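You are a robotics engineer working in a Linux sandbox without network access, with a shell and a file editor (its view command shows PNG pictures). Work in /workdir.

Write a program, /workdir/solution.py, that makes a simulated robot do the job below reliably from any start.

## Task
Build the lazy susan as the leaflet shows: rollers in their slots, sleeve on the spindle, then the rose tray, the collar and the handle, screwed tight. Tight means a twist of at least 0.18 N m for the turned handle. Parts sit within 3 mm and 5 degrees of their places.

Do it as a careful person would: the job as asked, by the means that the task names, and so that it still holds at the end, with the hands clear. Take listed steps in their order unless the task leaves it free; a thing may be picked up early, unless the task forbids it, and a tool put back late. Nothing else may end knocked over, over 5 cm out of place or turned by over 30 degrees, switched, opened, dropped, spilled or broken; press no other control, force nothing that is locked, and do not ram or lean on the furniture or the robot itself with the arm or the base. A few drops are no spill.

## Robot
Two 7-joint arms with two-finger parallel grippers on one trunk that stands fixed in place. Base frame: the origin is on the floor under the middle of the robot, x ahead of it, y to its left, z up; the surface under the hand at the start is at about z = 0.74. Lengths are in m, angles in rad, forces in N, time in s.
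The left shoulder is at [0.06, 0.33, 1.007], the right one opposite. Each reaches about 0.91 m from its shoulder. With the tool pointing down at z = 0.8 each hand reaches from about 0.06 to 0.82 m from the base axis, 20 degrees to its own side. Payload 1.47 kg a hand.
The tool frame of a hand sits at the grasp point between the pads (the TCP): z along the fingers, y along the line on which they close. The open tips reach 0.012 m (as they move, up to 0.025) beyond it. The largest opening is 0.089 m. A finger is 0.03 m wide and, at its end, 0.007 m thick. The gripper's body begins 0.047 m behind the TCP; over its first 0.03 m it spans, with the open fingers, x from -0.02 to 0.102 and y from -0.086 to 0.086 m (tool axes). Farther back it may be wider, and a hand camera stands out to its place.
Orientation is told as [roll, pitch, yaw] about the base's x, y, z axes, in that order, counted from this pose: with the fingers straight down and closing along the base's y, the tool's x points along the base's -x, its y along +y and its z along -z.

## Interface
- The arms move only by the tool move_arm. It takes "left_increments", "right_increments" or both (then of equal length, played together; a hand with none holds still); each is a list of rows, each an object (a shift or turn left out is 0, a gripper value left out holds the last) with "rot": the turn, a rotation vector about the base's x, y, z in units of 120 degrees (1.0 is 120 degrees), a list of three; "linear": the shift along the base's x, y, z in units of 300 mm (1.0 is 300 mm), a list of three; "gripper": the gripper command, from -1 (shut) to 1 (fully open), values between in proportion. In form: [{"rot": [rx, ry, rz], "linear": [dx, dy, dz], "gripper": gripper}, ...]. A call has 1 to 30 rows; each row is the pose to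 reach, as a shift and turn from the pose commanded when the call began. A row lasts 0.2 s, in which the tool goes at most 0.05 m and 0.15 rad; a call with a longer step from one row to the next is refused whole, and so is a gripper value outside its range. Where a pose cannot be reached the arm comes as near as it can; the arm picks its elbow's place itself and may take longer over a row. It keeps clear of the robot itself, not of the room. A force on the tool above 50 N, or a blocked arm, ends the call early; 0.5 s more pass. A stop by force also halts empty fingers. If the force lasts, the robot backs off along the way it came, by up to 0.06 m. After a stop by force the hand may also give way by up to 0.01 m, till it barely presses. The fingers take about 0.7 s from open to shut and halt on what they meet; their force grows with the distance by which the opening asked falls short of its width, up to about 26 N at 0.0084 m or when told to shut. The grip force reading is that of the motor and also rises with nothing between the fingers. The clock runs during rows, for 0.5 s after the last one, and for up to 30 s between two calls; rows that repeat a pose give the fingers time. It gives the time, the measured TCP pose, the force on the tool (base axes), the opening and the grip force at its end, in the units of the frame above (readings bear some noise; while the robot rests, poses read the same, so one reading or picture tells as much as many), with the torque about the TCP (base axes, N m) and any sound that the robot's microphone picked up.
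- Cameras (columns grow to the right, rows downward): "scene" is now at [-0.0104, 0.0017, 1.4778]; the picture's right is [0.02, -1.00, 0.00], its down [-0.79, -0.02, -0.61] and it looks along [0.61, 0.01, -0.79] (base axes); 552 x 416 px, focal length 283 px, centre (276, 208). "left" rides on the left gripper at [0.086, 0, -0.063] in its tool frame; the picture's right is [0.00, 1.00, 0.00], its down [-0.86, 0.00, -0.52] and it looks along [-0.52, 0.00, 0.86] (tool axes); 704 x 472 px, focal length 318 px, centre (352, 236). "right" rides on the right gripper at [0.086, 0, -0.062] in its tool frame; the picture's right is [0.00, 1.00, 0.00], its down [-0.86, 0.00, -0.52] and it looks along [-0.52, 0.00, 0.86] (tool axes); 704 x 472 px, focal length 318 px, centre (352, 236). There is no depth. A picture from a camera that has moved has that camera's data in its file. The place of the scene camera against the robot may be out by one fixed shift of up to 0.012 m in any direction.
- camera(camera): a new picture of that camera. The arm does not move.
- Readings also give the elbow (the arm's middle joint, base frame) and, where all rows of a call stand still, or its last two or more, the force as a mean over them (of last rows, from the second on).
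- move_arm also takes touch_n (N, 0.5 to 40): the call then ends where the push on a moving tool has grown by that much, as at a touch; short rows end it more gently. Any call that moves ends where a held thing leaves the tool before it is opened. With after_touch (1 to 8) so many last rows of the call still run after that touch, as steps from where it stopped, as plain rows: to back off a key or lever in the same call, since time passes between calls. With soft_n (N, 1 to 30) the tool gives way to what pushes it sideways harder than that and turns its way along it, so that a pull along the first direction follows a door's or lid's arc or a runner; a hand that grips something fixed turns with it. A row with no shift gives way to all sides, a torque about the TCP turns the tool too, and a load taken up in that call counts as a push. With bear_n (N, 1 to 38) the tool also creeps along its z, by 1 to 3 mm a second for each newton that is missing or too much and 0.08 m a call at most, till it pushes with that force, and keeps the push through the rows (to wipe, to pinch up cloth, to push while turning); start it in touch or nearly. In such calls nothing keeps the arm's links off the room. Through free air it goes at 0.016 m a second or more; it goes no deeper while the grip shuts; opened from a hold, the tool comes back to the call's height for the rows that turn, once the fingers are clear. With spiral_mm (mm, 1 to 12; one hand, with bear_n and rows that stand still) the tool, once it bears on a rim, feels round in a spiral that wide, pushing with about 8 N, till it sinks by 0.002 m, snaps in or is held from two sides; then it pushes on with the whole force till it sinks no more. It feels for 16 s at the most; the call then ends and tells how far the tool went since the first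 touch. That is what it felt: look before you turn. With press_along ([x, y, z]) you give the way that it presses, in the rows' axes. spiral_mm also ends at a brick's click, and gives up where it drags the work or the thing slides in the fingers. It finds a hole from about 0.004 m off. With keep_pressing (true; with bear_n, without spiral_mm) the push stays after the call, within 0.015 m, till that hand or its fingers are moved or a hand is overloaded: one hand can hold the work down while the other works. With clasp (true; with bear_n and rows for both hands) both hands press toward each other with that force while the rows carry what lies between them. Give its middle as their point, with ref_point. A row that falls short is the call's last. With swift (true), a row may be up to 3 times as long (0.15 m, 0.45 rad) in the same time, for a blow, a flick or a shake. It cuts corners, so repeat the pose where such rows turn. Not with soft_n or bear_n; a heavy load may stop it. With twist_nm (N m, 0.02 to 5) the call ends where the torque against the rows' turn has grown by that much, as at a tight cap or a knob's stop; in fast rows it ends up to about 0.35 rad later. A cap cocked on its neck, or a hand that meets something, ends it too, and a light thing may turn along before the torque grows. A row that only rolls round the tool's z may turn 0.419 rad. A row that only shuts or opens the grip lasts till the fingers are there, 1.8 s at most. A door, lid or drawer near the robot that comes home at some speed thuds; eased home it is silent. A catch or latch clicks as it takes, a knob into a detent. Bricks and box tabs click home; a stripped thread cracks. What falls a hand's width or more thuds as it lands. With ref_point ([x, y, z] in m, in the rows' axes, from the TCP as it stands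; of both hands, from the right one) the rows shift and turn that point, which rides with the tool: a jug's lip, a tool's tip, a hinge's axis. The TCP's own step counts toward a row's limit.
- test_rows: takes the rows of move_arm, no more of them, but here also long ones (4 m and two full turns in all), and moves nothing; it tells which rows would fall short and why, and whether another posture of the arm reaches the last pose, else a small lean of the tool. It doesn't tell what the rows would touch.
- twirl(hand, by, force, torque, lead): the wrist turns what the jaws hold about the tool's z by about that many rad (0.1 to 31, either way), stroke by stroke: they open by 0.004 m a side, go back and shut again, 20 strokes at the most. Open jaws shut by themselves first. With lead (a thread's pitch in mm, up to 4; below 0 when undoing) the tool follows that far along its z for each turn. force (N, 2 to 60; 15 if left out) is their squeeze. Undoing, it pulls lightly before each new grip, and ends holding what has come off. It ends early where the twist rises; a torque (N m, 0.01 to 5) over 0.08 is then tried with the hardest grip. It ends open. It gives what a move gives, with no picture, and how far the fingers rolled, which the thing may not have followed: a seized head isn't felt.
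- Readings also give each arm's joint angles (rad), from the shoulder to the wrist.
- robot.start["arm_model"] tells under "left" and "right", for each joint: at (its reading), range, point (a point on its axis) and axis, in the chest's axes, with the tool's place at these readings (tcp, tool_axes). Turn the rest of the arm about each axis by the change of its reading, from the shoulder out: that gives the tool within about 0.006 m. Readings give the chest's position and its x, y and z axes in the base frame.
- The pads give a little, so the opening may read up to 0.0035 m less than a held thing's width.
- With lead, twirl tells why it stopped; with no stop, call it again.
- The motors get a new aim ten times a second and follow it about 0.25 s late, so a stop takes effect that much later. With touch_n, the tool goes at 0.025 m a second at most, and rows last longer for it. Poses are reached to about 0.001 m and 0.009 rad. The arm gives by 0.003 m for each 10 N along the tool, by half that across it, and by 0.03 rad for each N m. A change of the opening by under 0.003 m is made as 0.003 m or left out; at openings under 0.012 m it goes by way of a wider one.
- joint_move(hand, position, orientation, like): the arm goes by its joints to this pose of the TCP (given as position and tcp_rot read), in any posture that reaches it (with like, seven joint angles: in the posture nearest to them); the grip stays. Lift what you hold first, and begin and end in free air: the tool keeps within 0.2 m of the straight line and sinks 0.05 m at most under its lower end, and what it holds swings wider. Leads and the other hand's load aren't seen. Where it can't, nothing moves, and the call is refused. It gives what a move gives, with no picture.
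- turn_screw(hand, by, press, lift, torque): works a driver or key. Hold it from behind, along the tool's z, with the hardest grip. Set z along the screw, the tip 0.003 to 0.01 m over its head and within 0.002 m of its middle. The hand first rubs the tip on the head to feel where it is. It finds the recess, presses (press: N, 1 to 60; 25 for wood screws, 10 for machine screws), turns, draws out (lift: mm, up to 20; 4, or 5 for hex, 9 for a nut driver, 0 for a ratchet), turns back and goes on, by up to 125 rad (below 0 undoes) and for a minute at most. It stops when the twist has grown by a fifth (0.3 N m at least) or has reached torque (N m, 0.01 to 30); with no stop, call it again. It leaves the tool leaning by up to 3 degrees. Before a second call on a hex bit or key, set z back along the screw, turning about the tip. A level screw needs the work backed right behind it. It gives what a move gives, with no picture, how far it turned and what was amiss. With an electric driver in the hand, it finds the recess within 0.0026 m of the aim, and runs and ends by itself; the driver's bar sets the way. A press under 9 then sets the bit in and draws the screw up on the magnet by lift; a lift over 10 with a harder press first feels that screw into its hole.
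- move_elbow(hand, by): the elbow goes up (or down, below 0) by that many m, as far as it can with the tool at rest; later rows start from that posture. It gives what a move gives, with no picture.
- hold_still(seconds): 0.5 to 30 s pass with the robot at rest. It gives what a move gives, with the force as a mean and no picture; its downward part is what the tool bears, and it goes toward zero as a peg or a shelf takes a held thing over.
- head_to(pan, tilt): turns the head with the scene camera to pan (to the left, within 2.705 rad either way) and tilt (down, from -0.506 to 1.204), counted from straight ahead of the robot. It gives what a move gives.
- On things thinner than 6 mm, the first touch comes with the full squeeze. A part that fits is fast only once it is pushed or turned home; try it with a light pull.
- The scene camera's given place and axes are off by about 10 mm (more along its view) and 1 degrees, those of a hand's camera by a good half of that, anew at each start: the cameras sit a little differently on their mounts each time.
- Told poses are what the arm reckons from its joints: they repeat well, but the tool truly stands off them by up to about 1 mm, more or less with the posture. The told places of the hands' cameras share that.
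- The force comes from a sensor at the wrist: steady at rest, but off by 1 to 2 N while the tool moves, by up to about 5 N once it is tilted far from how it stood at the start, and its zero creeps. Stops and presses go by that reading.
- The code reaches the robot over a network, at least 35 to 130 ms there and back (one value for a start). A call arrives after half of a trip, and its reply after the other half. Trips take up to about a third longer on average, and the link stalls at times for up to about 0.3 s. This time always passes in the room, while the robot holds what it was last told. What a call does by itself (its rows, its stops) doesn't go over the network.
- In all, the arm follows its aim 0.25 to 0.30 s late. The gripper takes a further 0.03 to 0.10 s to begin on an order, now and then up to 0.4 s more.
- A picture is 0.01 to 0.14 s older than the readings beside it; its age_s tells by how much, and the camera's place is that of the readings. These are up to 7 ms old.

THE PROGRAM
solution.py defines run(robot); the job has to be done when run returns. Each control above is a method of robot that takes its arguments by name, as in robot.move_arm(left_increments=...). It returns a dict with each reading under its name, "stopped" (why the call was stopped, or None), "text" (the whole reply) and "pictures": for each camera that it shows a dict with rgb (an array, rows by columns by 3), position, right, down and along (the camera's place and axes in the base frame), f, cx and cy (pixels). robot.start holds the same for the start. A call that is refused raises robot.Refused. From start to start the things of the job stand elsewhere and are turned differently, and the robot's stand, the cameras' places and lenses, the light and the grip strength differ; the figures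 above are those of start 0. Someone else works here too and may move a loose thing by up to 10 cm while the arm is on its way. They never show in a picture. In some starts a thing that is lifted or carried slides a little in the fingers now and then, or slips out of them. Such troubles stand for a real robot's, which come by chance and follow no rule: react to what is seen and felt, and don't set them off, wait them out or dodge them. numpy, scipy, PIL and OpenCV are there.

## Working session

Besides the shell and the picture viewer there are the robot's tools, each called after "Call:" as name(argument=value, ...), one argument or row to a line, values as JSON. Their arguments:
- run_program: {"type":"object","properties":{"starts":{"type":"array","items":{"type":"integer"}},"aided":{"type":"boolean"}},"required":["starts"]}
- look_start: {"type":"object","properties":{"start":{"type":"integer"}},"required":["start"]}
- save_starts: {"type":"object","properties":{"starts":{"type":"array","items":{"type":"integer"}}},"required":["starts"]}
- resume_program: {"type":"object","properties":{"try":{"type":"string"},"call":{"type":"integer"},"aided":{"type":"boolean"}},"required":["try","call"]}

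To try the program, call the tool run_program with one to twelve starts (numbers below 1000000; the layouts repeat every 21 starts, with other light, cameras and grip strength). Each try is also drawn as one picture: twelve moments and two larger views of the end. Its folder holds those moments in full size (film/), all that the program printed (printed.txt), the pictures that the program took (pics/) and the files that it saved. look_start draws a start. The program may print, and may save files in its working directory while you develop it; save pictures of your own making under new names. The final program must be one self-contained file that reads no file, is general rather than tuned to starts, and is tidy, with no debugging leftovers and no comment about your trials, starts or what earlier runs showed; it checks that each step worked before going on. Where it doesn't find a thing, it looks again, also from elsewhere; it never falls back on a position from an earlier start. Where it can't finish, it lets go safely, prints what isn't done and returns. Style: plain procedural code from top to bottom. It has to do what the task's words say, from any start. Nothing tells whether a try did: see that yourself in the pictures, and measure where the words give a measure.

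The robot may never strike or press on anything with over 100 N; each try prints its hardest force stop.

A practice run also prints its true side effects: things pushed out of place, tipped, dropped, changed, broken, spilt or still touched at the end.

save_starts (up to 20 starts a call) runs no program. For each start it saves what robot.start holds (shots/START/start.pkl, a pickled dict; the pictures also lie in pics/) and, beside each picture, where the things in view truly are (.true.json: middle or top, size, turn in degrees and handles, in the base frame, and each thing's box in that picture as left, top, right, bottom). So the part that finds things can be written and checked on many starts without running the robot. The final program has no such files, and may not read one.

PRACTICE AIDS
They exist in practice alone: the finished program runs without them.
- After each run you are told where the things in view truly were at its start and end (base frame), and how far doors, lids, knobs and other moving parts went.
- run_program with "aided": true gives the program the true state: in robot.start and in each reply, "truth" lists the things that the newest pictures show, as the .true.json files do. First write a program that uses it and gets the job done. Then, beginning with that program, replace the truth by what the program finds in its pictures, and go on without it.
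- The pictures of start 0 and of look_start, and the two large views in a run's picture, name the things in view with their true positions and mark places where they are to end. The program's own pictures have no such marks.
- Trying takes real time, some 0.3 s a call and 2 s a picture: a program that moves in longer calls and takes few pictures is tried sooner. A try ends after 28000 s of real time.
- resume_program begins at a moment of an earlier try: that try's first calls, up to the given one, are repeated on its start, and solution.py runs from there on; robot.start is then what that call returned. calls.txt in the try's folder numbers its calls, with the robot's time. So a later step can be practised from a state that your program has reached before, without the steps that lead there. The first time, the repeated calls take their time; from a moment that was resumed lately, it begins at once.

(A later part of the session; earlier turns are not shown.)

```bash
cd /workdir && grep -v "^    \." runs/014_start13/log.txt | cut -c1-330
```

```text
board board [598.  96. 746.] 0.0 q0.00  TRUE 
mount [ 3.1  0.6 -9.  12.5 -1.7  7.1] q0.99
mount [-0.1 -0.6  0.2  9.6  0.4  0.9] q0.99
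find_plate rack rack [586.5 -56.6 767.7] -0.3 q0.83  TRUE [607, 143, 754] y-90 t0
find_plate base base [613.4 202.5 769.4] 21.9 q0.99  TRUE [613, 202, 794] y52 t0
  found tray pic 10 ['tray [545.5 438.3 764.9] az-163 tilt0.0 q0.80 o0.72']  TRUE [545, 438, 765] y-69 t0
  found roller pic 12 ['roller [521.5 -56.3 764.7] az90 tilt90.0 q0.00 o0.00', 'roller [586.5 -56.6 764.7] az90 tilt90.0 q0.00 o0.00', 'roller [651.5 -57.  764.7] az90 tilt90.0 q0.00 o0.00']  TRUE [522, -57, 765] y180 t90;[587, -57, 765] y180 t90;[652, -57, 765] y180 t90
  found sleeve pic 12 ['sleeve [ 683.4 -136.1  771.7] az-152 tilt0.0 q0.97 o0.86']  TRUE [683, -136, 772] y-73 t0
  found collar pic 12 ['collar [ 531.3 -151.5  750. ] az-98 tilt0.0 q0.96 o0.93']  TRUE [531, -152, 750] y90 t0
  found handle pic 12 ['handle [ 581.  -206.9  777. ] az-139 tilt0.0 q0.88 o0.79']  TRUE [581, -207, 777] y90 t0
PLAN call 47 roller [651.5 -57.  764.7] az90 tilt90.0 q0.00 o0.00 -> ('left', 'roller [ 0.   0.  31.1] az90 tilt90.0 q0.00 o0.00', 'cost0.20', 'tilt5')
  picked
  refit roller [670.6 225.7 804.4] az22 tilt90.0 q0.00 o0.00 -> roller [670.5 225.7 804.7] az22 tilt90.0 q0.51 o0.00  TRUE [522, -57, 765] y180 t90;[587, -57, 765] y180 t90;[670, 226, 805] y-68 t90
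  refit roller [670.6 225.7 800.4] az22 tilt90.0 q0.00 o0.00 -> roller [670.6 225.7 800.6] az22 tilt90.0 q0.67 o0.00  TRUE [522, -57, 765] y180 t90;[587, -57, 765] y180 t90;[670, 226, 805] y-68 t90
  refit roller [670.6 225.7 796.4] az22 tilt90.0 q0.00 o0.00 -> roller [670.6 225.7 798.9] az22 tilt90.0 q0.65 o0.00  TRUE [522, -57, 765] y180 t90;[587, -57, 765] y180 t90;[670, 226, 805] y-68 t90
  hold pic 14 roller [ 0.   0.  31.1] az90 tilt90.0 q0.00 o0.00 -> roller [ 1.   0.  34.8] az90 tilt90.0 q0.67 o0.00 world roller [670.6 225.7 800.6] az22 tilt90.0 q0.67 o0.00  TRUE [522, -57, 765] y180 t90;[587, -57, 765] y180 t90;[670, 226, 805] y-68 t90
  base base [613.  202.4 769.4] 21.7 q0.92  TRUE [613, 202, 794] y52 t0
  refit roller [669.6 225.6 800.7] az22 tilt90.0 q0.67 o0.00 -> roller [669.6 225.6 802.4] az22 tilt90.0 q0.54 o0.00  TRUE [522, -57, 765] y180 t90;[587, -57, 765] y180 t90;[669, 226, 804] y-68 t90
  refit roller [669.6 225.6 796.7] az22 tilt90.0 q0.67 o0.00 -> roller [669.6 225.6 797.2] az22 tilt90.0 q0.59 o0.00  TRUE [522, -57, 765] y180 t90;[587, -57, 765] y180 t90;[669, 226, 804] y-68 t90
  refit roller [669.6 225.6 792.7] az22 tilt90.0 q0.67 o0.00 -> roller [669.6 225.6 794.9] az22 tilt90.0 q0.47 o0.00  TRUE [522, -57, 765] y180 t90;[587, -57, 765] y180 t90;[669, 226, 804] y-68 t90
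  hold pic 15 roller [ 1.   0.  34.8] az90 tilt90.0 q0.67 o0.00 -> roller [ 1.9 -0.  38.2] az90 tilt90.0 q0.59 o0.00 world roller [669.6 225.6 797.2] az22 tilt90.0 q0.59 o0.00  TRUE [522, -57, 765] y180 t90;[587, -57, 765] y180 t90;[669, 226, 804] y-68 t90
  base base [613.1 202.5 769.2] 21.8 q0.93  TRUE [613, 202, 794] y52 t0
  refit roller [671.2 225.6 803.3] az22 tilt89.9 q0.59 o0.00 -> roller [671.2 225.6 803.2] az22 tilt89.9 q0.62 o0.00  TRUE [522, -57, 765] y180 t90;[587, -57, 765] y180 t90;[672, 224, 809] y-67 t90
  refit roller [671.2 225.6 799.3] az22 tilt89.9 q0.59 o0.00 -> roller [671.2 225.6 802.9] az22 tilt89.9 q0.61 o0.00  TRUE [522, -57, 765] y180 t90;[587, -57, 765] y180 t90;[672, 224, 809] y-67 t90
  refit roller [671.2 225.6 795.3] az22 tilt89.9 q0.59 o0.00 -> roller [671.2 225.6 798.9] az22 tilt89.9 q0.44 o0.00  TRUE [522, -57, 765] y180 t90;[587, -57, 765] y180 t90;[672, 224, 809] y-67 t90
  hold pic 16 roller [ 1.9 -0.  38.2] az90 tilt90.0 q0.59 o0.00 -> roller [ 1.9 -0.  38.3] az90 tilt90.0 q0.62 o0.00 world roller [671.2 225.6 803.2] az22 tilt89.9 q0.62 o0.00  TRUE [522, -57, 765] y180 t90;[587, -57, 765] y180 t90;[672, 224, 809] y-67 t90
  base base [613.3 202.6 769.4] 21.8 q0.96  TRUE [613, 202, 794] y52 t0
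  work_in roller [670.9 225.6 767.4] az22 tilt90.0 q0.00 o0.00 drop 0.001 tcp [674.1 217.7 804.8] tilt10
  in
  base base [613.2 202.4 769.4] 21.8 q0.99  TRUE [613, 202, 794] y52 t0
  found roller pic 18 ['roller [670.7 225.4 766.4] az22 tilt90.0 q0.00 o0.00', 'roller [586.5 -56.6 764.7] az90 tilt90.0 q0.00 o0.00']  TRUE [522, -57, 765] y180 t90;[587, -57, 765] y180 t90;[671, 226, 767] y-68 t90
  found roller pic 20 ['roller [521.5 -56.3 764.7] az90 tilt90.0 q0.00 o0.00', 'roller [586.5 -56.6 764.7] az90 tilt90.0 q0.00 o0.00']  TRUE [522, -57, 765] y180 t90;[587, -57, 765] y180 t90;[671, 226, 767] y-68 t90
PLAN call 97 roller [586.5 -56.6 764.7] az90 tilt90.0 q0.00 o0.00 -> ('right', 'roller [ 0.   0.  29.1] az90 tilt90.0 q0.00 o0.00', 'cost0.00', 'tilt0')
  picked
  refit roller [603.6 139.9 801.6] az-98 tilt89.8 q0.00 o0.00 -> roller [603.6 139.9 799.2] az-98 tilt89.8 q0.38 o0.00  TRUE [522, -57, 765] y180 t90;[604, 140, 800] y-18 t90;[671, 226, 767] y-68 t90
  refit roller [603.6 139.9 797.6] az-98 tilt89.8 q0.00 o0.00 -> roller [603.6 139.9 798.8] az-98 tilt89.8 q0.40 o0.00  TRUE [522, -57, 765] y180 t90;[604, 140, 800] y-18 t90;[671, 226, 767] y-68 t90
  refit roller [603.6 139.9 793.6] az-98 tilt89.8 q0.00 o0.00 -> roller [603.6 139.9 794.5] az-98 tilt89.8 q0.55 o0.00  TRUE [522, -57, 765] y180 t90;[604, 140, 800] y-18 t90;[671, 226, 767] y-68 t90
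  hold pic 22 roller [ 0.   0.  29.1] az90 tilt90.0 q0.00 o0.00 -> roller [-1.8 -0.  35.9] az90 tilt90.0 q0.55 o0.00 world roller [603.6 139.9 794.5] az-98 tilt89.8 q0.55 o0.00  TRUE [522, -57, 765] y180 t90;[604, 140, 800] y-18 t90;[671, 226, 767] y-68 t90
  base base [613.4 201.8 769.8] 21.8 q0.97  TRUE [613, 202, 794] y52 t0
  refit roller [604.6 140.6 802.7] az-98 tilt89.9 q0.55 o0.00 -> roller [604.6 140.6 802.7] az-98 tilt89.9 q0.63 o0.00  TRUE [522, -57, 765] y180 t90;[604, 141, 808] y-10 t90;[671, 226, 767] y-68 t90
  refit roller [604.6 140.6 798.7] az-98 tilt89.9 q0.55 o0.00 -> roller [604.6 140.6 799.7] az-98 tilt89.9 q0.69 o0.00  TRUE [522, -57, 765] y180 t90;[604, 141, 808] y-10 t90;[671, 226, 767] y-68 t90
  refit roller [604.6 140.6 794.7] az-98 tilt89.9 q0.55 o0.00 -> roller [604.6 140.6 796.9] az-98 tilt89.9 q0.53 o0.00  TRUE [522, -57, 765] y180 t90;[604, 141, 808] y-10 t90;[671, 226, 767] y-68 t90
  hold pic 23 roller [-1.8 -0.  35.9] az90 tilt90.0 q0.55 o0.00 -> roller [-2.9 -0.  38.8] az90 tilt90.0 q0.69 o0.00 world roller [604.6 140.6 799.7] az-98 tilt89.9 q0.69 o0.00  TRUE [522, -57, 765] y180 t90;[604, 141, 808] y-10 t90;[671, 226, 767] y-68 t90
  base base [613.3 202.1 769.7] 21.7 q0.95  TRUE [613, 202, 794] y52 t0
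  refit roller [604.8 141.3 803. ] az-98 tilt90.1 q0.69 o0.00 -> roller [604.8 141.3 803.7] az-98 tilt90.1 q0.72 o0.00  TRUE [522, -57, 765] y180 t90;[605, 141, 811] y-10 t90;[671, 226, 767] y-68 t90
  refit roller [604.8 141.3 799. ] az-98 tilt90.1 q0.69 o0.00 -> roller [604.8 141.3 801.4] az-98 tilt90.1 q0.71 o0.00  TRUE [522, -57, 765] y180 t90;[605, 141, 811] y-10 t90;[671, 226, 767] y-68 t90
  refit roller [604.8 141.3 795. ] az-98 tilt90.1 q0.69 o0.00 -> roller [604.8 141.3 797.9] az-98 tilt90.1 q0.51 o0.00  TRUE [522, -57, 765] y180 t90;[605, 141, 811] y-10 t90;[671, 226, 767] y-68 t90
  hold pic 24 roller [-2.9 -0.  38.8] az90 tilt90.0 q0.69 o0.00 -> roller [-2.7 -0.  38.1] az90 tilt90.0 q0.72 o0.00 world roller [604.8 141.3 803.7] az-98 tilt90.1 q0.72 o0.00  TRUE [522, -57, 765] y180 t90;[605, 141, 811] y-10 t90;[671, 226, 767] y-68 t90
  base base [613.5 202.1 769.8] 21.7 q0.99  TRUE [613, 202, 794] y52 t0
  work_in roller [604.6 140.7 767.8] az-98 tilt90.0 q0.00 o0.00 drop 0.001 tcp [597.4 141.7 805.3] tilt15
  in
  base base [613.1 202.5 769.5] 21.8 q0.95  TRUE [613, 202, 794] y52 t0
  found roller pic 26 ['roller [604.2 141.1 766.5] az-98 tilt90.0 q0.00 o0.00', 'roller [521.5 -56.3 764.7] az90 tilt90.0 q0.00 o0.00']  TRUE [522, -57, 765] y180 t90;[604, 141, 767] y-9 t90;[671, 226, 767] y-68 t90
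SEARCH ['roller'] [0.6046 0.1407 0.7678]
  base base [613.5 202.4 769.7] 21.9 q0.90  TRUE [613, 202, 794] y52 t0
  found roller pic 28 ['roller [671.  225.5 766.7] az22 tilt90.0 q0.00 o0.00', 'roller [604.7 141.1 766.7] az-98 tilt90.0 q0.00 o0.00', 'roller [521.5 -56.3 764.7] az90 tilt90.0 q0.00 o0.00']  TRUE [522, -57, 765] y180 t90;[604, 141, 767] y-9 t90;[671, 226, 767] y-68 t90
  found roller pic 30 ['roller [671.  225.5 766.7] az22 tilt90.0 q0.00 o0.00', 'roller [604.7 141.1 766.7] az-98 tilt90.0 q0.00 o0.00', 'roller [521.5 -56.3 764.7] az90 tilt90.0 q0.00 o0.00']  TRUE [522, -57, 765] y180 t90;[604, 141, 767] y-9 t90;[671, 226, 767] y-68 t90
PLAN call 153 roller [521.5 -56.3 764.7] az90 tilt90.0 q0.00 o0.00 -> ('left', 'roller [ 0.   0.  29.1] az90 tilt90.0 q0.00 o0.00', 'cost0.00', 'tilt0')
  picked
  refit roller [565.1 241.1 806.9] az-38 tilt89.8 q0.00 o0.00 -> roller [565.1 241.1 804.6] az-38 tilt89.8 q0.71 o0.00  TRUE [566, 241, 805] y-128 t90;[604, 141, 767] y-9 t90;[671, 226, 767] y-68 t90
  refit roller [565.1 241.1 802.9] az-38 tilt89.8 q0.00 o0.00 -> roller [565.1 241.1 804.6] az-38 tilt89.8 q0.72 o0.00  TRUE [566, 241, 805] y-128 t90;[604, 141, 767] y-9 t90;[671, 226, 767] y-68 t90
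  refit roller [565.1 241.1 798.9] az-38 tilt89.8 q0.00 o0.00 -> roller [565.1 241.1 798.1] az-38 tilt89.8 q0.48 o0.00  TRUE [566, 241, 805] y-128 t90;[604, 141, 767] y-9 t90;[671, 226, 767] y-68 t90
  hold pic 32 roller [ 0.   0.  29.1] az90 tilt90.0 q0.00 o0.00 -> roller [ 0.8 -0.  31.3] az90 tilt90.0 q0.72 o0.00 world roller [565.1 241.1 804.6] az-38 tilt89.8 q0.72 o0.00  TRUE [566, 241, 805] y-128 t90;[604, 141, 767] y-9 t90;[671, 226, 767] y-68 t90
  base base [613.3 202.6 769.4] 21.8 q0.85  TRUE [613, 202, 794] y52 t0
  work_in roller [564.6 240.9 771.4] az142 tilt90.0 q0.00 o0.00 drop 0.005 tcp [570.7 248.7 801.1] tilt20
  in
  base base [613.2 202.6 769.6] 21.6 q0.93  TRUE [613, 202, 794] y52 t0
  found roller pic 34 ['roller [564.6 241.1 766.6] az142 tilt90.0 q0.00 o0.00', 'roller [604.1 141.3 766.6] az-98 tilt90.0 q0.00 o0.00']  TRUE [565, 241, 767] y-128 t90;[604, 141, 767] y-9 t90;[671, 226, 767] y-68 t90
SEARCH ['roller'] [0.5646 0.2409 0.7714]
  base base [613.2 202.5 769.7] 21.8 q0.88  TRUE [613, 202, 794] y52 t0
  found roller pic 36 ['roller [670.8 225.5 766.7] az22 tilt90.0 q0.00 o0.00', 'roller [564.5 240.8 766.7] az142 tilt90.0 q0.00 o0.00', 'roller [601.9 141.9 769.8] az47 tilt60.6 q0.49 o0.51']  TRUE [565, 241, 767] y-128 t90;[604, 141, 767] y-9 t90;[671, 226, 767] y-68 t90
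PLAN call 188 roller [601.9 141.9 769.8] az47 tilt60.6 q0.49 o0.51 -> ('left', 'roller [-10.    0.   21.6] az180 tilt120.0 q0.00 o0.00', 'cost3.26', 'tilt1')
  refit roller [601.9 141.9 769.8] az47 tilt60.6 q0.49 o0.51 -> roller [601.2 140.1 769.8] az47 tilt60.6 q0.24 o0.51  TRUE [565, 241, 767] y-128 t90;[604, 141, 767] y-9 t90;[671, 226, 767] y-68 t90
  LAST LOOK FAILED
  PICK FAILED
  base base [613.3 202.5 769.6] 21.9 q0.95  TRUE [613, 202, 794] y52 t0
  found roller pic 39 ['roller [670.8 225.6 766.6] az22 tilt90.0 q0.00 o0.00', 'roller [564.5 240.8 766.6] az142 tilt90.0 q0.00 o0.00', 'roller [582.5 327.6 750.6] az102 tilt40.4 q0.73 o0.43']  TRUE [565, 241, 767] y-128 t90;[604, 141, 767] y-9 t90;[671, 226, 767] y-68 t90
PLAN call 203 roller [582.5 327.6 750.6] az102 tilt40.4 q0.73 o0.43 -> None
  found roller pic 41 ['roller [670.8 225.6 766.6] az22 tilt90.0 q0.00 o0.00', 'roller [564.5 240.8 766.6] az142 tilt90.0 q0.00 o0.00', 'roller [604.5 141.1 766.6] az-98 tilt90.0 q0.00 o0.00']  TRUE [565, 241, 767] y-128 t90;[604, 141, 767] y-9 t90;[671, 226, 767] y-68 t90
PLAN call 209 sleeve [ 683.4 -136.1  771.7] az-152 tilt0.0 q0.97 o0.86 -> ('right', 'sleeve [ 6.9  0.  25.6] az0 tilt165.0 q0.00 o0.00', 'cost0.46', 'tilt15')
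  refit sleeve [ 683.4 -136.1  771.7] az-152 tilt0.0 q0.97 o0.86 -> sleeve [ 683.7 -136.3  771.7] az-137 tilt0.0 q0.95 o0.86  TRUE [683, -136, 772] y-73 t0
  picked
  refit sleeve [613.4 202.2 886.4] az178 tilt0.1 q0.00 o0.00 -> sleeve [613.4 202.3 885.8] az169 tilt0.1 q0.72 o0.00  TRUE [613, 202, 886] y-2 t0
  refit sleeve [614.7 203.4 886.5] az-141 tilt8.7 q0.00 o0.00 -> sleeve [614.8 203.4 884.1] az-141 tilt8.4 q0.56 o0.00  TRUE [613, 202, 886] y-2 t0
  refit sleeve [612.  201.1 886.5] az40 tilt8.5 q0.00 o0.00 -> sleeve [612.  201.2 887. ] az40 tilt8.2 q0.45 o0.00  TRUE [613, 202, 886] y-2 t0
  refit sleeve [616.1 204.5 886.9] az-140 tilt17.3 q0.00 o0.00 -> sleeve [616.1 204.6 883.4] az-141 tilt17.0 q0.36 o0.00  TRUE [613, 202, 886] y-2 t0
  refit sleeve [610.6 199.9 886.9] az40 tilt17.1 q0.00 o0.00 -> sleeve [610.6 199.9 888.1] az40 tilt16.8 q0.48 o0.00  TRUE [613, 202, 886] y-2 t0
  refit sleeve [613.4 202.2 882.4] az178 tilt0.1 q0.00 o0.00 -> sleeve [613.3 202.2 885.1] az-156 tilt0.4 q0.74 o0.00  TRUE [613, 202, 886] y-2 t0
  refit sleeve [614.7 203.4 882.5] az-141 tilt8.7 q0.00 o0.00 -> sleeve [614.7 203.4 883.8] az-141 tilt8.6 q0.53 o0.00  TRUE [613, 202, 886] y-2 t0
  refit sleeve [612.  201.1 882.5] az40 tilt8.5 q0.00 o0.00 -> sleeve [612.  201.1 881.7] az41 tilt8.4 q0.42 o0.00  TRUE [613, 202, 886] y-2 t0
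  refit sleeve [616.1 204.5 882.9] az-140 tilt17.3 q0.00 o0.00 -> sleeve [616.1 204.5 883. ] az-140 tilt17.1 q0.37 o0.00  TRUE [613, 202, 886] y-2 t0
  refit sleeve [610.6 199.9 882.9] az40 tilt17.1 q0.00 o0.00 -> sleeve [610.5 199.9 884.2] az40 tilt16.9 q0.36 o0.00  TRUE [613, 202, 886] y-2 t0
  refit sleeve [613.4 202.2 878.4] az178 tilt0.1 q0.00 o0.00 -> sleeve [613.4 202.3 879.1] az123 tilt0.1 q0.51 o0.00  TRUE [613, 202, 886] y-2 t0
  refit sleeve [614.7 203.4 878.5] az-141 tilt8.7 q0.00 o0.00 -> sleeve [614.6 203.3 883.5] az-141 tilt8.9 q0.54 o0.00  TRUE [613, 202, 886] y-2 t0
  refit sleeve [612.  201.1 878.5] az40 tilt8.5 q0.00 o0.00 -> sleeve [612.  201.1 881.1] az41 tilt8.1 q0.43 o0.00  TRUE [613, 202, 886] y-2 t0
  refit sleeve [616.1 204.5 878.9] az-140 tilt17.3 q0.00 o0.00 -> sleeve [616.  204.5 882.5] az-140 tilt17.3 q0.34 o0.00  TRUE [613, 202, 886] y-2 t0
  refit sleeve [610.6 199.9 878.9] az40 tilt17.1 q0.00 o0.00 -> sleeve [610.8 200.1 874.8] az40 tilt17.4 q0.20 o0.00  TRUE [613, 202, 886] y-2 t0
  hold pic 43 sleeve [ 6.9  0.  25.6] az0 tilt165.0 q0.00 o0.00 -> sleeve [ 6.6 -0.  26.8] az0 tilt165.0 q0.74 o0.00 world sleeve [613.3 202.2 885.1] az178 tilt0.1 q0.74 o0.00  TRUE [613, 202, 886] y-2 t0
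  base base [613.3 202.2 769.5] 22.0 q0.93  TRUE [613, 202, 794] y52 t0
  work_in sleeve [613.3 202.2 795.2] az0 tilt0.0 q0.00 o0.00 drop None tcp [603.1 193.7 819.4] tilt15
  in
  base base [613.3 202.4 769.6] 21.9 q0.94  TRUE [613, 202, 794] y52 t0
  found sleeve pic 45 ['sleeve [613.7 202.4 796.1] az149 tilt0.3 q0.82 o0.80']  TRUE [614, 202, 796] y1 t0
PLAN call 238 tray [545.5 438.3 764.9] az-163 tilt0.0 q0.80 o0.72 -> ('left', 'tray [ 0.   0.  18.6] az0 tilt180.0 q0.00 o0.00', 'cost0.00', 'tilt0')
  refit tray [545.5 438.3 764.9] az-163 tilt0.0 q0.80 o0.72 -> tray [545.4 438.3 764.9] az-147 tilt0.2 q0.50 o0.72  TRUE [545, 438, 765] y-69 t0
  picked
  refit tray [614.  202.3 880.7] az145 tilt0.2 q0.00 o0.00 -> tray [614.  202.2 880.9] az-71 tilt0.5 q0.70 o0.00  TRUE [614, 202, 881] y-100 t0
  refit tray [614.6 201.2 880.8] az120 tilt8.8 q0.00 o0.00 -> tray [614.6 201.3 881.6] az121 tilt6.6 q0.40 o0.00  TRUE [614, 202, 881] y-100 t0
  refit tray [613.4 203.3 880.8] az-61 tilt8.4 q0.00 o0.00 -> tray [613.5 203.2 880.1] az-61 tilt7.1 q0.46 o0.00  TRUE [614, 202, 881] y-100 t0
  refit tray [615.1 200.2 881. ] az120 tilt17.4 q0.00 o0.00 -> tray [615.2 200.2 880.9] az120 tilt17.4 q0.28 o0.00  TRUE [614, 202, 881] y-100 t0
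  refit tray [612.8 204.3 881. ] az-60 tilt17.0 q0.00 o0.00 -> tray [612.9 204.2 879.4] az-60 tilt16.2 q0.30 o0.00  TRUE [614, 202, 881] y-100 t0
  refit tray [614.  202.3 876.7] az145 tilt0.2 q0.00 o0.00 -> tray [614.  202.3 875.9] az122 tilt2.4 q0.28 o0.00  TRUE [614, 202, 881] y-100 t0
  refit tray [614.6 201.2 876.8] az120 tilt8.8 q0.00 o0.00 -> tray [614.5 201.3 877.3] az120 tilt9.9 q0.31 o0.00  TRUE [614, 202, 881] y-100 t0
  refit tray [613.4 203.3 876.8] az-61 tilt8.4 q0.00 o0.00 -> tray [613.4 203.3 877. ] az-61 tilt8.6 q0.27 o0.00  TRUE [614, 202, 881] y-100 t0
  refit tray [615.1 200.2 877. ] az120 tilt17.4 q0.00 o0.00 -> tray [615.2 200.2 876.5] az120 tilt17.0 q0.24 o0.00  TRUE [614, 202, 881] y-100 t0
  refit tray [612.8 204.3 877. ] az-60 tilt17.0 q0.00 o0.00 -> tray [612.8 204.3 878.7] az-60 tilt17.2 q0.25 o0.00  TRUE [614, 202, 881] y-100 t0
  refit tray [614.  202.3 872.7] az145 tilt0.2 q0.00 o0.00 -> tray [613.9 202.3 870.8] az-59 tilt0.1 q0.47 o0.00  TRUE [614, 202, 881] y-100 t0
  refit tray [614.6 201.2 872.8] az120 tilt8.8 q0.00 o0.00 -> tray [614.6 201.2 871.9] az120 tilt9.3 q0.25 o0.00  TRUE [614, 202, 881] y-100 t0
  refit tray [613.4 203.3 872.8] az-61 tilt8.4 q0.00 o0.00 -> tray [613.3 203.4 872.9] az-61 tilt9.3 q0.30 o0.00  TRUE [614, 202, 881] y-100 t0
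  refit tray [615.1 200.2 873. ] az120 tilt17.4 q0.00 o0.00 -> tray [615.2 200.3 873.5] az120 tilt17.2 q0.18 o0.00  TRUE [614, 202, 881] y-100 t0
  refit tray [612.8 204.3 873. ] az-60 tilt17.0 q0.00 o0.00 -> tray [612.8 204.2 873.1] az-60 tilt16.1 q0.25 o0.00  TRUE [614, 202, 881] y-100 t0
  hold pic 47 tray [ 0.   0.  18.6] az0 tilt180.0 q0.00 o0.00 -> tray [ 0.1 -0.  18.4] az13 tilt180.0 q0.70 o0.00 world tray [614.  202.2 880.9] az145 tilt0.2 q0.70 o0.00  TRUE [614, 202, 881] y-100 t0
  work_in tray [613.3 202.4 800.6] az0 tilt0.0 q0.00 o0.00 drop None tcp [613.2 202.4 819. ] tilt0
  in
  found tray pic 49 ['tray [609.6 203.8 794. ] az-99 tilt2.9 q0.45 o0.73']  TRUE [614, 202, 801] y-100 t0
  base base [613.3 202.4 769.6] 21.9 q0.94  TRUE [613, 202, 794] y52 t0
  found tray pic 49 ['tray [613.7 202.7 800.4] az-126 tilt0.1 q0.87 o0.75']  TRUE [614, 202, 801] y-100 t0
PLAN call 267 collar [ 531.3 -151.5  750. ] az-98 tilt0.0 q0.96 o0.93 -> ('left', 'collar [ 0.   0.  20.9] az0 tilt180.0 q0.00 o0.00', 'cost0.00', 'tilt0')
  refit collar [ 531.3 -151.5  750. ] az-98 tilt0.0 q0.96 o0.93 -> collar [ 531.7 -151.6  750. ] az164 tilt0.0 q0.94 o0.93  TRUE [531, -152, 750] y90 t0
  picked
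  refit collar [613.1 202.5 864.8] az164 tilt0.1 q0.00 o0.00 -> collar [613.  202.5 864.7] az178 tilt0.9 q0.75 o0.00  TRUE [613, 202, 865] y107 t0
  refit collar [613.2 202.5 864.8] az180 tilt8.7 q0.00 o0.00 -> collar [613.2 202.5 863.9] az180 tilt8.4 q0.40 o0.00  TRUE [613, 202, 865] y107 t0
  refit collar [613.1 202.5 864.8] az0 tilt8.5 q0.00 o0.00 -> collar [613.  202.5 865.8] az0 tilt8.3 q0.52 o0.00  TRUE [613, 202, 865] y107 t0
  refit collar [613.3 202.5 864.8] az180 tilt17.3 q0.00 o0.00 -> collar [613.3 202.5 863. ] az180 tilt17.1 q0.24 o0.00  TRUE [613, 202, 865] y107 t0
  refit collar [613.  202.5 864.8] az-0 tilt17.1 q0.00 o0.00 -> collar [612.9 202.5 866. ] az-0 tilt17.0 q0.41 o0.00  TRUE [613, 202, 865] y107 t0
  refit collar [613.1 202.5 860.8] az164 tilt0.1 q0.00 o0.00 -> collar [612.9 202.5 864.5] az178 tilt0.7 q0.67 o0.00  TRUE [613, 202, 865] y107 t0
  refit collar [613.2 202.5 860.8] az180 tilt8.7 q0.00 o0.00 -> collar [613.1 202.5 863.6] az180 tilt8.6 q0.38 o0.00  TRUE [613, 202, 865] y107 t0
  refit collar [613.1 202.5 860.8] az0 tilt8.5 q0.00 o0.00 -> collar [613.  202.5 862.8] az0 tilt8.4 q0.44 o0.00  TRUE [613, 202, 865] y107 t0
  refit collar [613.3 202.5 860.8] az180 tilt17.3 q0.00 o0.00 -> collar [613.3 202.5 862.6] az180 tilt17.2 q0.28 o0.00  TRUE [613, 202, 865] y107 t0
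  refit collar [613.  202.5 860.8] az-0 tilt17.1 q0.00 o0.00 -> collar [613.  202.5 862.4] az-0 tilt17.2 q0.45 o0.00  TRUE [613, 202, 865] y107 t0
  refit collar [613.1 202.5 856.8] az164 tilt0.1 q0.00 o0.00 -> collar [613.1 202.5 857.1] az166 tilt0.1 q0.38 o0.00  TRUE [613, 202, 865] y107 t0
  refit collar [613.2 202.5 856.8] az180 tilt8.7 q0.00 o0.00 -> collar [613.3 202.5 855. ] az180 tilt8.4 q0.26 o0.00  TRUE [613, 202, 865] y107 t0
  refit collar [613.1 202.5 856.8] az0 tilt8.5 q0.00 o0.00 -> collar [613.  202.5 859.7] az0 tilt8.3 q0.24 o0.00  TRUE [613, 202, 865] y107 t0
  refit collar [613.3 202.5 856.8] az180 tilt17.3 q0.00 o0.00 -> collar [613.3 202.5 858.9] az180 tilt17.5 q0.34 o0.00  TRUE [613, 202, 865] y107 t0
  refit collar [613.  202.5 856.8] az-0 tilt17.1 q0.00 o0.00 -> collar [613.  202.5 857. ] az-0 tilt17.1 q0.22 o0.00  TRUE [613, 202, 865] y107 t0
  hold pic 51 collar [ 0.   0.  20.9] az0 tilt180.0 q0.00 o0.00 -> collar [-0.2 -0.  21. ] az111 tilt180.0 q0.75 o0.00 world collar [613.  202.5 864.7] az164 tilt0.1 q0.75 o0.00  TRUE [613, 202, 865] y107 t0
  base base [613.3 202.4 769.6] 21.9 q0.94  TRUE [613, 202, 794] y52 t0
  work_in collar [613.3 202.4 825.1] az0 tilt0.0 q0.00 o0.00 drop None tcp [613.4 202.4 846.1] tilt0
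  in
  found tray pic 53 ['tray [613.8 202.6 796.3] az-100 tilt2.5 q0.61 o0.74']  TRUE [614, 202, 801] y-100 t0
  base base [613.3 202.4 769.6] 21.9 q0.94  TRUE [613, 202, 794] y52 t0
  found collar pic 53 ['collar [613.1 203.  825.3] az-175 tilt2.2 q0.85 o0.74']  TRUE [613, 203, 826] y107 t0
PLAN call 294 handle [ 581.  -206.9  777. ] az-139 tilt0.0 q0.88 o0.79 -> ('right', 'handle [ 0.   0.  23.9] az0 tilt180.0 q0.00 o0.00', 'cost0.00', 'tilt0')
  refit handle [ 581.  -206.9  777. ] az-139 tilt0.0 q0.88 o0.79 -> handle [ 581.2 -207.4  777. ] az30 tilt0.0 q0.74 o0.79  TRUE [581, -207, 777] y90 t0
  picked
  refit handle [387.9  42.6 870.8] az123 tilt0.2 q0.00 o0.00 -> handle [388.   42.6 875.2] az170 tilt0.1 q0.40 o0.00  TRUE [390, 44, 875] y94 t9
  refit handle [387.4  44.5 871. ] az-76 tilt8.4 q0.00 o0.00 -> handle [387.4  44.4 875. ] az-76 tilt8.5 q0.29 o0.00  TRUE [390, 44, 875] y94 t9
  refit handle [388.4  40.8 871. ] az105 tilt8.8 q0.00 o0.00 -> handle [388.4  40.7 874.5] az105 tilt8.7 q0.40 o0.00  TRUE [390, 44, 875] y94 t9
  refit handle [387.   46.4 871.4] az-75 tilt17.0 q0.00 o0.00 -> handle [386.9  46.3 874.9] az-75 tilt17.1 q0.29 o0.00  TRUE [390, 44, 875] y94 t9
  refit handle [388.9  38.9 871.4] az105 tilt17.4 q0.00 o0.00 -> handle [388.9  38.9 875.1] az105 tilt17.3 q0.49 o0.00  TRUE [390, 44, 875] y94 t9
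  refit handle [387.9  42.6 866.8] az123 tilt0.2 q0.00 o0.00 -> handle [387.9  42.6 867.7] az130 tilt0.1 q0.14 o0.00  TRUE [390, 44, 875] y94 t9
  refit handle [387.4  44.5 867. ] az-76 tilt8.4 q0.00 o0.00 -> handle [387.4  44.5 868. ] az-76 tilt8.4 q0.12 o0.00  TRUE [390, 44, 875] y94 t9
  refit handle [388.4  40.8 867. ] az105 tilt8.8 q0.00 o0.00 -> handle [388.4  40.7 867.6] az105 tilt8.8 q0.16 o0.00  TRUE [390, 44, 875] y94 t9
  refit handle [387.   46.4 867.4] az-75 tilt17.0 q0.00 o0.00 -> handle [387.   46.3 869. ] az-75 tilt17.0 q0.13 o0.00  TRUE [390, 44, 875] y94 t9
  refit handle [388.9  38.9 867.4] az105 tilt17.4 q0.00 o0.00 -> handle [388.9  38.9 867.9] az105 tilt17.4 q0.16 o0.00  TRUE [390, 44, 875] y94 t9
  refit handle [387.9  42.6 862.8] az123 tilt0.2 q0.00 o0.00 -> handle [387.9  42.6 863.9] az125 tilt0.2 q0.11 o0.00  TRUE [390, 44, 875] y94 t9
  refit handle [387.4  44.5 863. ] az-76 tilt8.4 q0.00 o0.00 -> handle [387.4  44.5 863.8] az-76 tilt8.4 q0.11 o0.00  TRUE [390, 44, 875] y94 t9
  refit handle [388.4  40.8 863. ] az105 tilt8.8 q0.00 o0.00 -> handle [388.4  40.7 862.9] az105 tilt8.8 q0.13 o0.00  TRUE [390, 44, 875] y94 t9
  refit handle [387.   46.4 863.4] az-75 tilt17.0 q0.00 o0.00 -> handle [386.9  46.4 862.9] az-75 tilt17.0 q0.08 o0.00  TRUE [390, 44, 875] y94 t9
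  refit handle [388.9  38.9 863.4] az105 tilt17.4 q0.00 o0.00 -> handle [388.9  38.9 863.9] az105 tilt17.4 q0.13 o0.00  TRUE [390, 44, 875] y94 t9
  hold pic 55 handle [ 0.   0.  23.9] az0 tilt180.0 q0.00 o0.00 -> handle [ 0.   0.  23.9] az0 tilt180.0 q0.00 o0.00 world handle [387.9  42.6 870.8] az123 tilt0.2 q0.00 o0.00  TRUE [390, 44, 875] y94 t9
  found handle pic 57 ['handle [395.1  45.5 771. ] az117 tilt0.0 q0.90 o0.75']  TRUE [395, 46, 771] y94 t0
PLAN call 323 handle [395.1  45.5 771. ] az117 tilt0.0 q0.90 o0.75 -> ('left', 'handle [ 0.   0.  23.9] az0 tilt180.0 q0.00 o0.00', 'cost0.00', 'tilt0')
  refit handle [395.1  45.5 771. ] az117 tilt0.0 q0.90 o0.75 -> handle [395.2  45.5 771. ] az111 tilt0.0 q0.90 o0.75  TRUE [395, 46, 771] y94 t0
  picked
  refit handle [614.4 204.5 891.6] az152 tilt0.1 q0.00 o0.00 -> handle [614.6 204.4 891.7] az140 tilt0.3 q0.96 o0.00  TRUE [614, 204, 891] y151 t0
  refit handle [615.9 203.2 891.8] az140 tilt8.7 q0.00 o0.00 -> handle [615.9 203.2 892. ] az140 tilt8.8 q0.59 o0.00  TRUE [614, 204, 891] y151 t0
  refit handle [612.9 205.7 891.8] az-41 tilt8.5 q0.00 o0.00 -> handle [613.  205.7 891.6] az-41 tilt8.6 q0.53 o0.00  TRUE [614, 204, 891] y151 t0
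  refit handle [617.4 202.  892.2] az140 tilt17.3 q0.00 o0.00 -> handle [617.3 202.  892.6] az140 tilt17.4 q0.47 o0.00  TRUE [614, 204, 891] y151 t0
  refit handle [611.5 207.  892.2] az-40 tilt17.1 q0.00 o0.00 -> handle [611.6 206.9 892.1] az-40 tilt17.2 q0.50 o0.00  TRUE [614, 204, 891] y151 t0
  refit handle [614.4 204.5 887.6] az152 tilt0.1 q0.00 o0.00 -> handle [614.5 204.4 891.7] az140 tilt0.4 q0.96 o0.00  TRUE [614, 204, 891] y151 t0
  refit handle [615.9 203.2 887.8] az140 tilt8.7 q0.00 o0.00 -> handle [615.9 203.2 891.9] az140 tilt8.8 q0.61 o0.00  TRUE [614, 204, 891] y151 t0
  refit handle [612.9 205.7 887.8] az-41 tilt8.5 q0.00 o0.00 -> handle [613.  205.7 891.3] az-41 tilt8.5 q0.50 o0.00  TRUE [614, 204, 891] y151 t0
  refit handle [617.4 202.  888.2] az140 tilt17.3 q0.00 o0.00 -> handle [617.3 202.  892.3] az140 tilt17.5 q0.49 o0.00  TRUE [614, 204, 891] y151 t0
  refit handle [611.5 207.  888.2] az-40 tilt17.1 q0.00 o0.00 -> handle [611.6 206.9 891.1] az-40 tilt17.1 q0.53 o0.00  TRUE [614, 204, 891] y151 t0
  refit handle [614.4 204.5 883.6] az152 tilt0.1 q0.00 o0.00 -> handle [614.4 204.5 884.4] az163 tilt0.0 q0.23 o0.00  TRUE [614, 204, 891] y151 t0
  refit handle [615.9 203.2 883.8] az140 tilt8.7 q0.00 o0.00 -> handle [615.9 203.2 881.7] az140 tilt8.6 q0.14 o0.00  TRUE [614, 204, 891] y151 t0
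  refit handle [612.9 205.7 883.8] az-41 tilt8.5 q0.00 o0.00 -> handle [613.  205.7 881.8] az-41 tilt8.1 q0.22 o0.00  TRUE [614, 204, 891] y151 t0
  refit handle [617.4 202.  884.2] az140 tilt17.3 q0.00 o0.00 -> handle [617.4 201.9 880.2] az140 tilt17.5 q0.16 o0.00  TRUE [614, 204, 891] y151 t0
  refit handle [611.5 207.  884.2] az-40 tilt17.1 q0.00 o0.00 -> handle [611.5 207.  883. ] az-40 tilt17.1 q0.12 o0.00  TRUE [614, 204, 891] y151 t0
  hold pic 59 handle [ 0.   0.  23.9] az0 tilt180.0 q0.00 o0.00 -> handle [ 0.2  0.  23.8] az42 tilt180.0 q0.96 o0.00 world handle [614.5 204.4 891.7] az152 tilt0.1 q0.96 o0.00  TRUE [614, 204, 891] y151 t0
  base base [613.3 202.4 769.6] 21.9 q0.94  TRUE [613, 202, 794] y52 t0
  work_in handle [613.3 202.4 860.1] az0 tilt0.0 q0.00 o0.00 drop None tcp [613.2 202.5 884. ] tilt0
  in
  TIGHT [-0.07, -0.01, 0.31]
  found tray pic 61 []  TRUE [613, 201, 801] y-101 t0
  base base [613.3 202.4 769.6] 21.9 q0.94  TRUE [613, 201, 794] y52 t0
  found handle pic 61 ['handle [613.3 201.2 861.4] az156 tilt2.6 q0.75 o0.71']  TRUE [613, 201, 861] y140 t0
END real 961s sim 733s calls 367 ['roller [670.8 225.5 766.6] az22 tilt90.0 q0.00 o0.00', 'roller [564.5 240.7 766.6] az142 tilt90.0 q0.00 o0.00', 'roller [604.5 141.  766.6] az-98 tilt90.0 q0.00 o0.00', 'sleeve [613.7 202.4 796.1] az149 tilt0.3 q0.82 o0.80', 'tray [613.7 202.7 800.4] az-126 tilt0.1 q0.87 o0.75', 'collar [613.1 
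```

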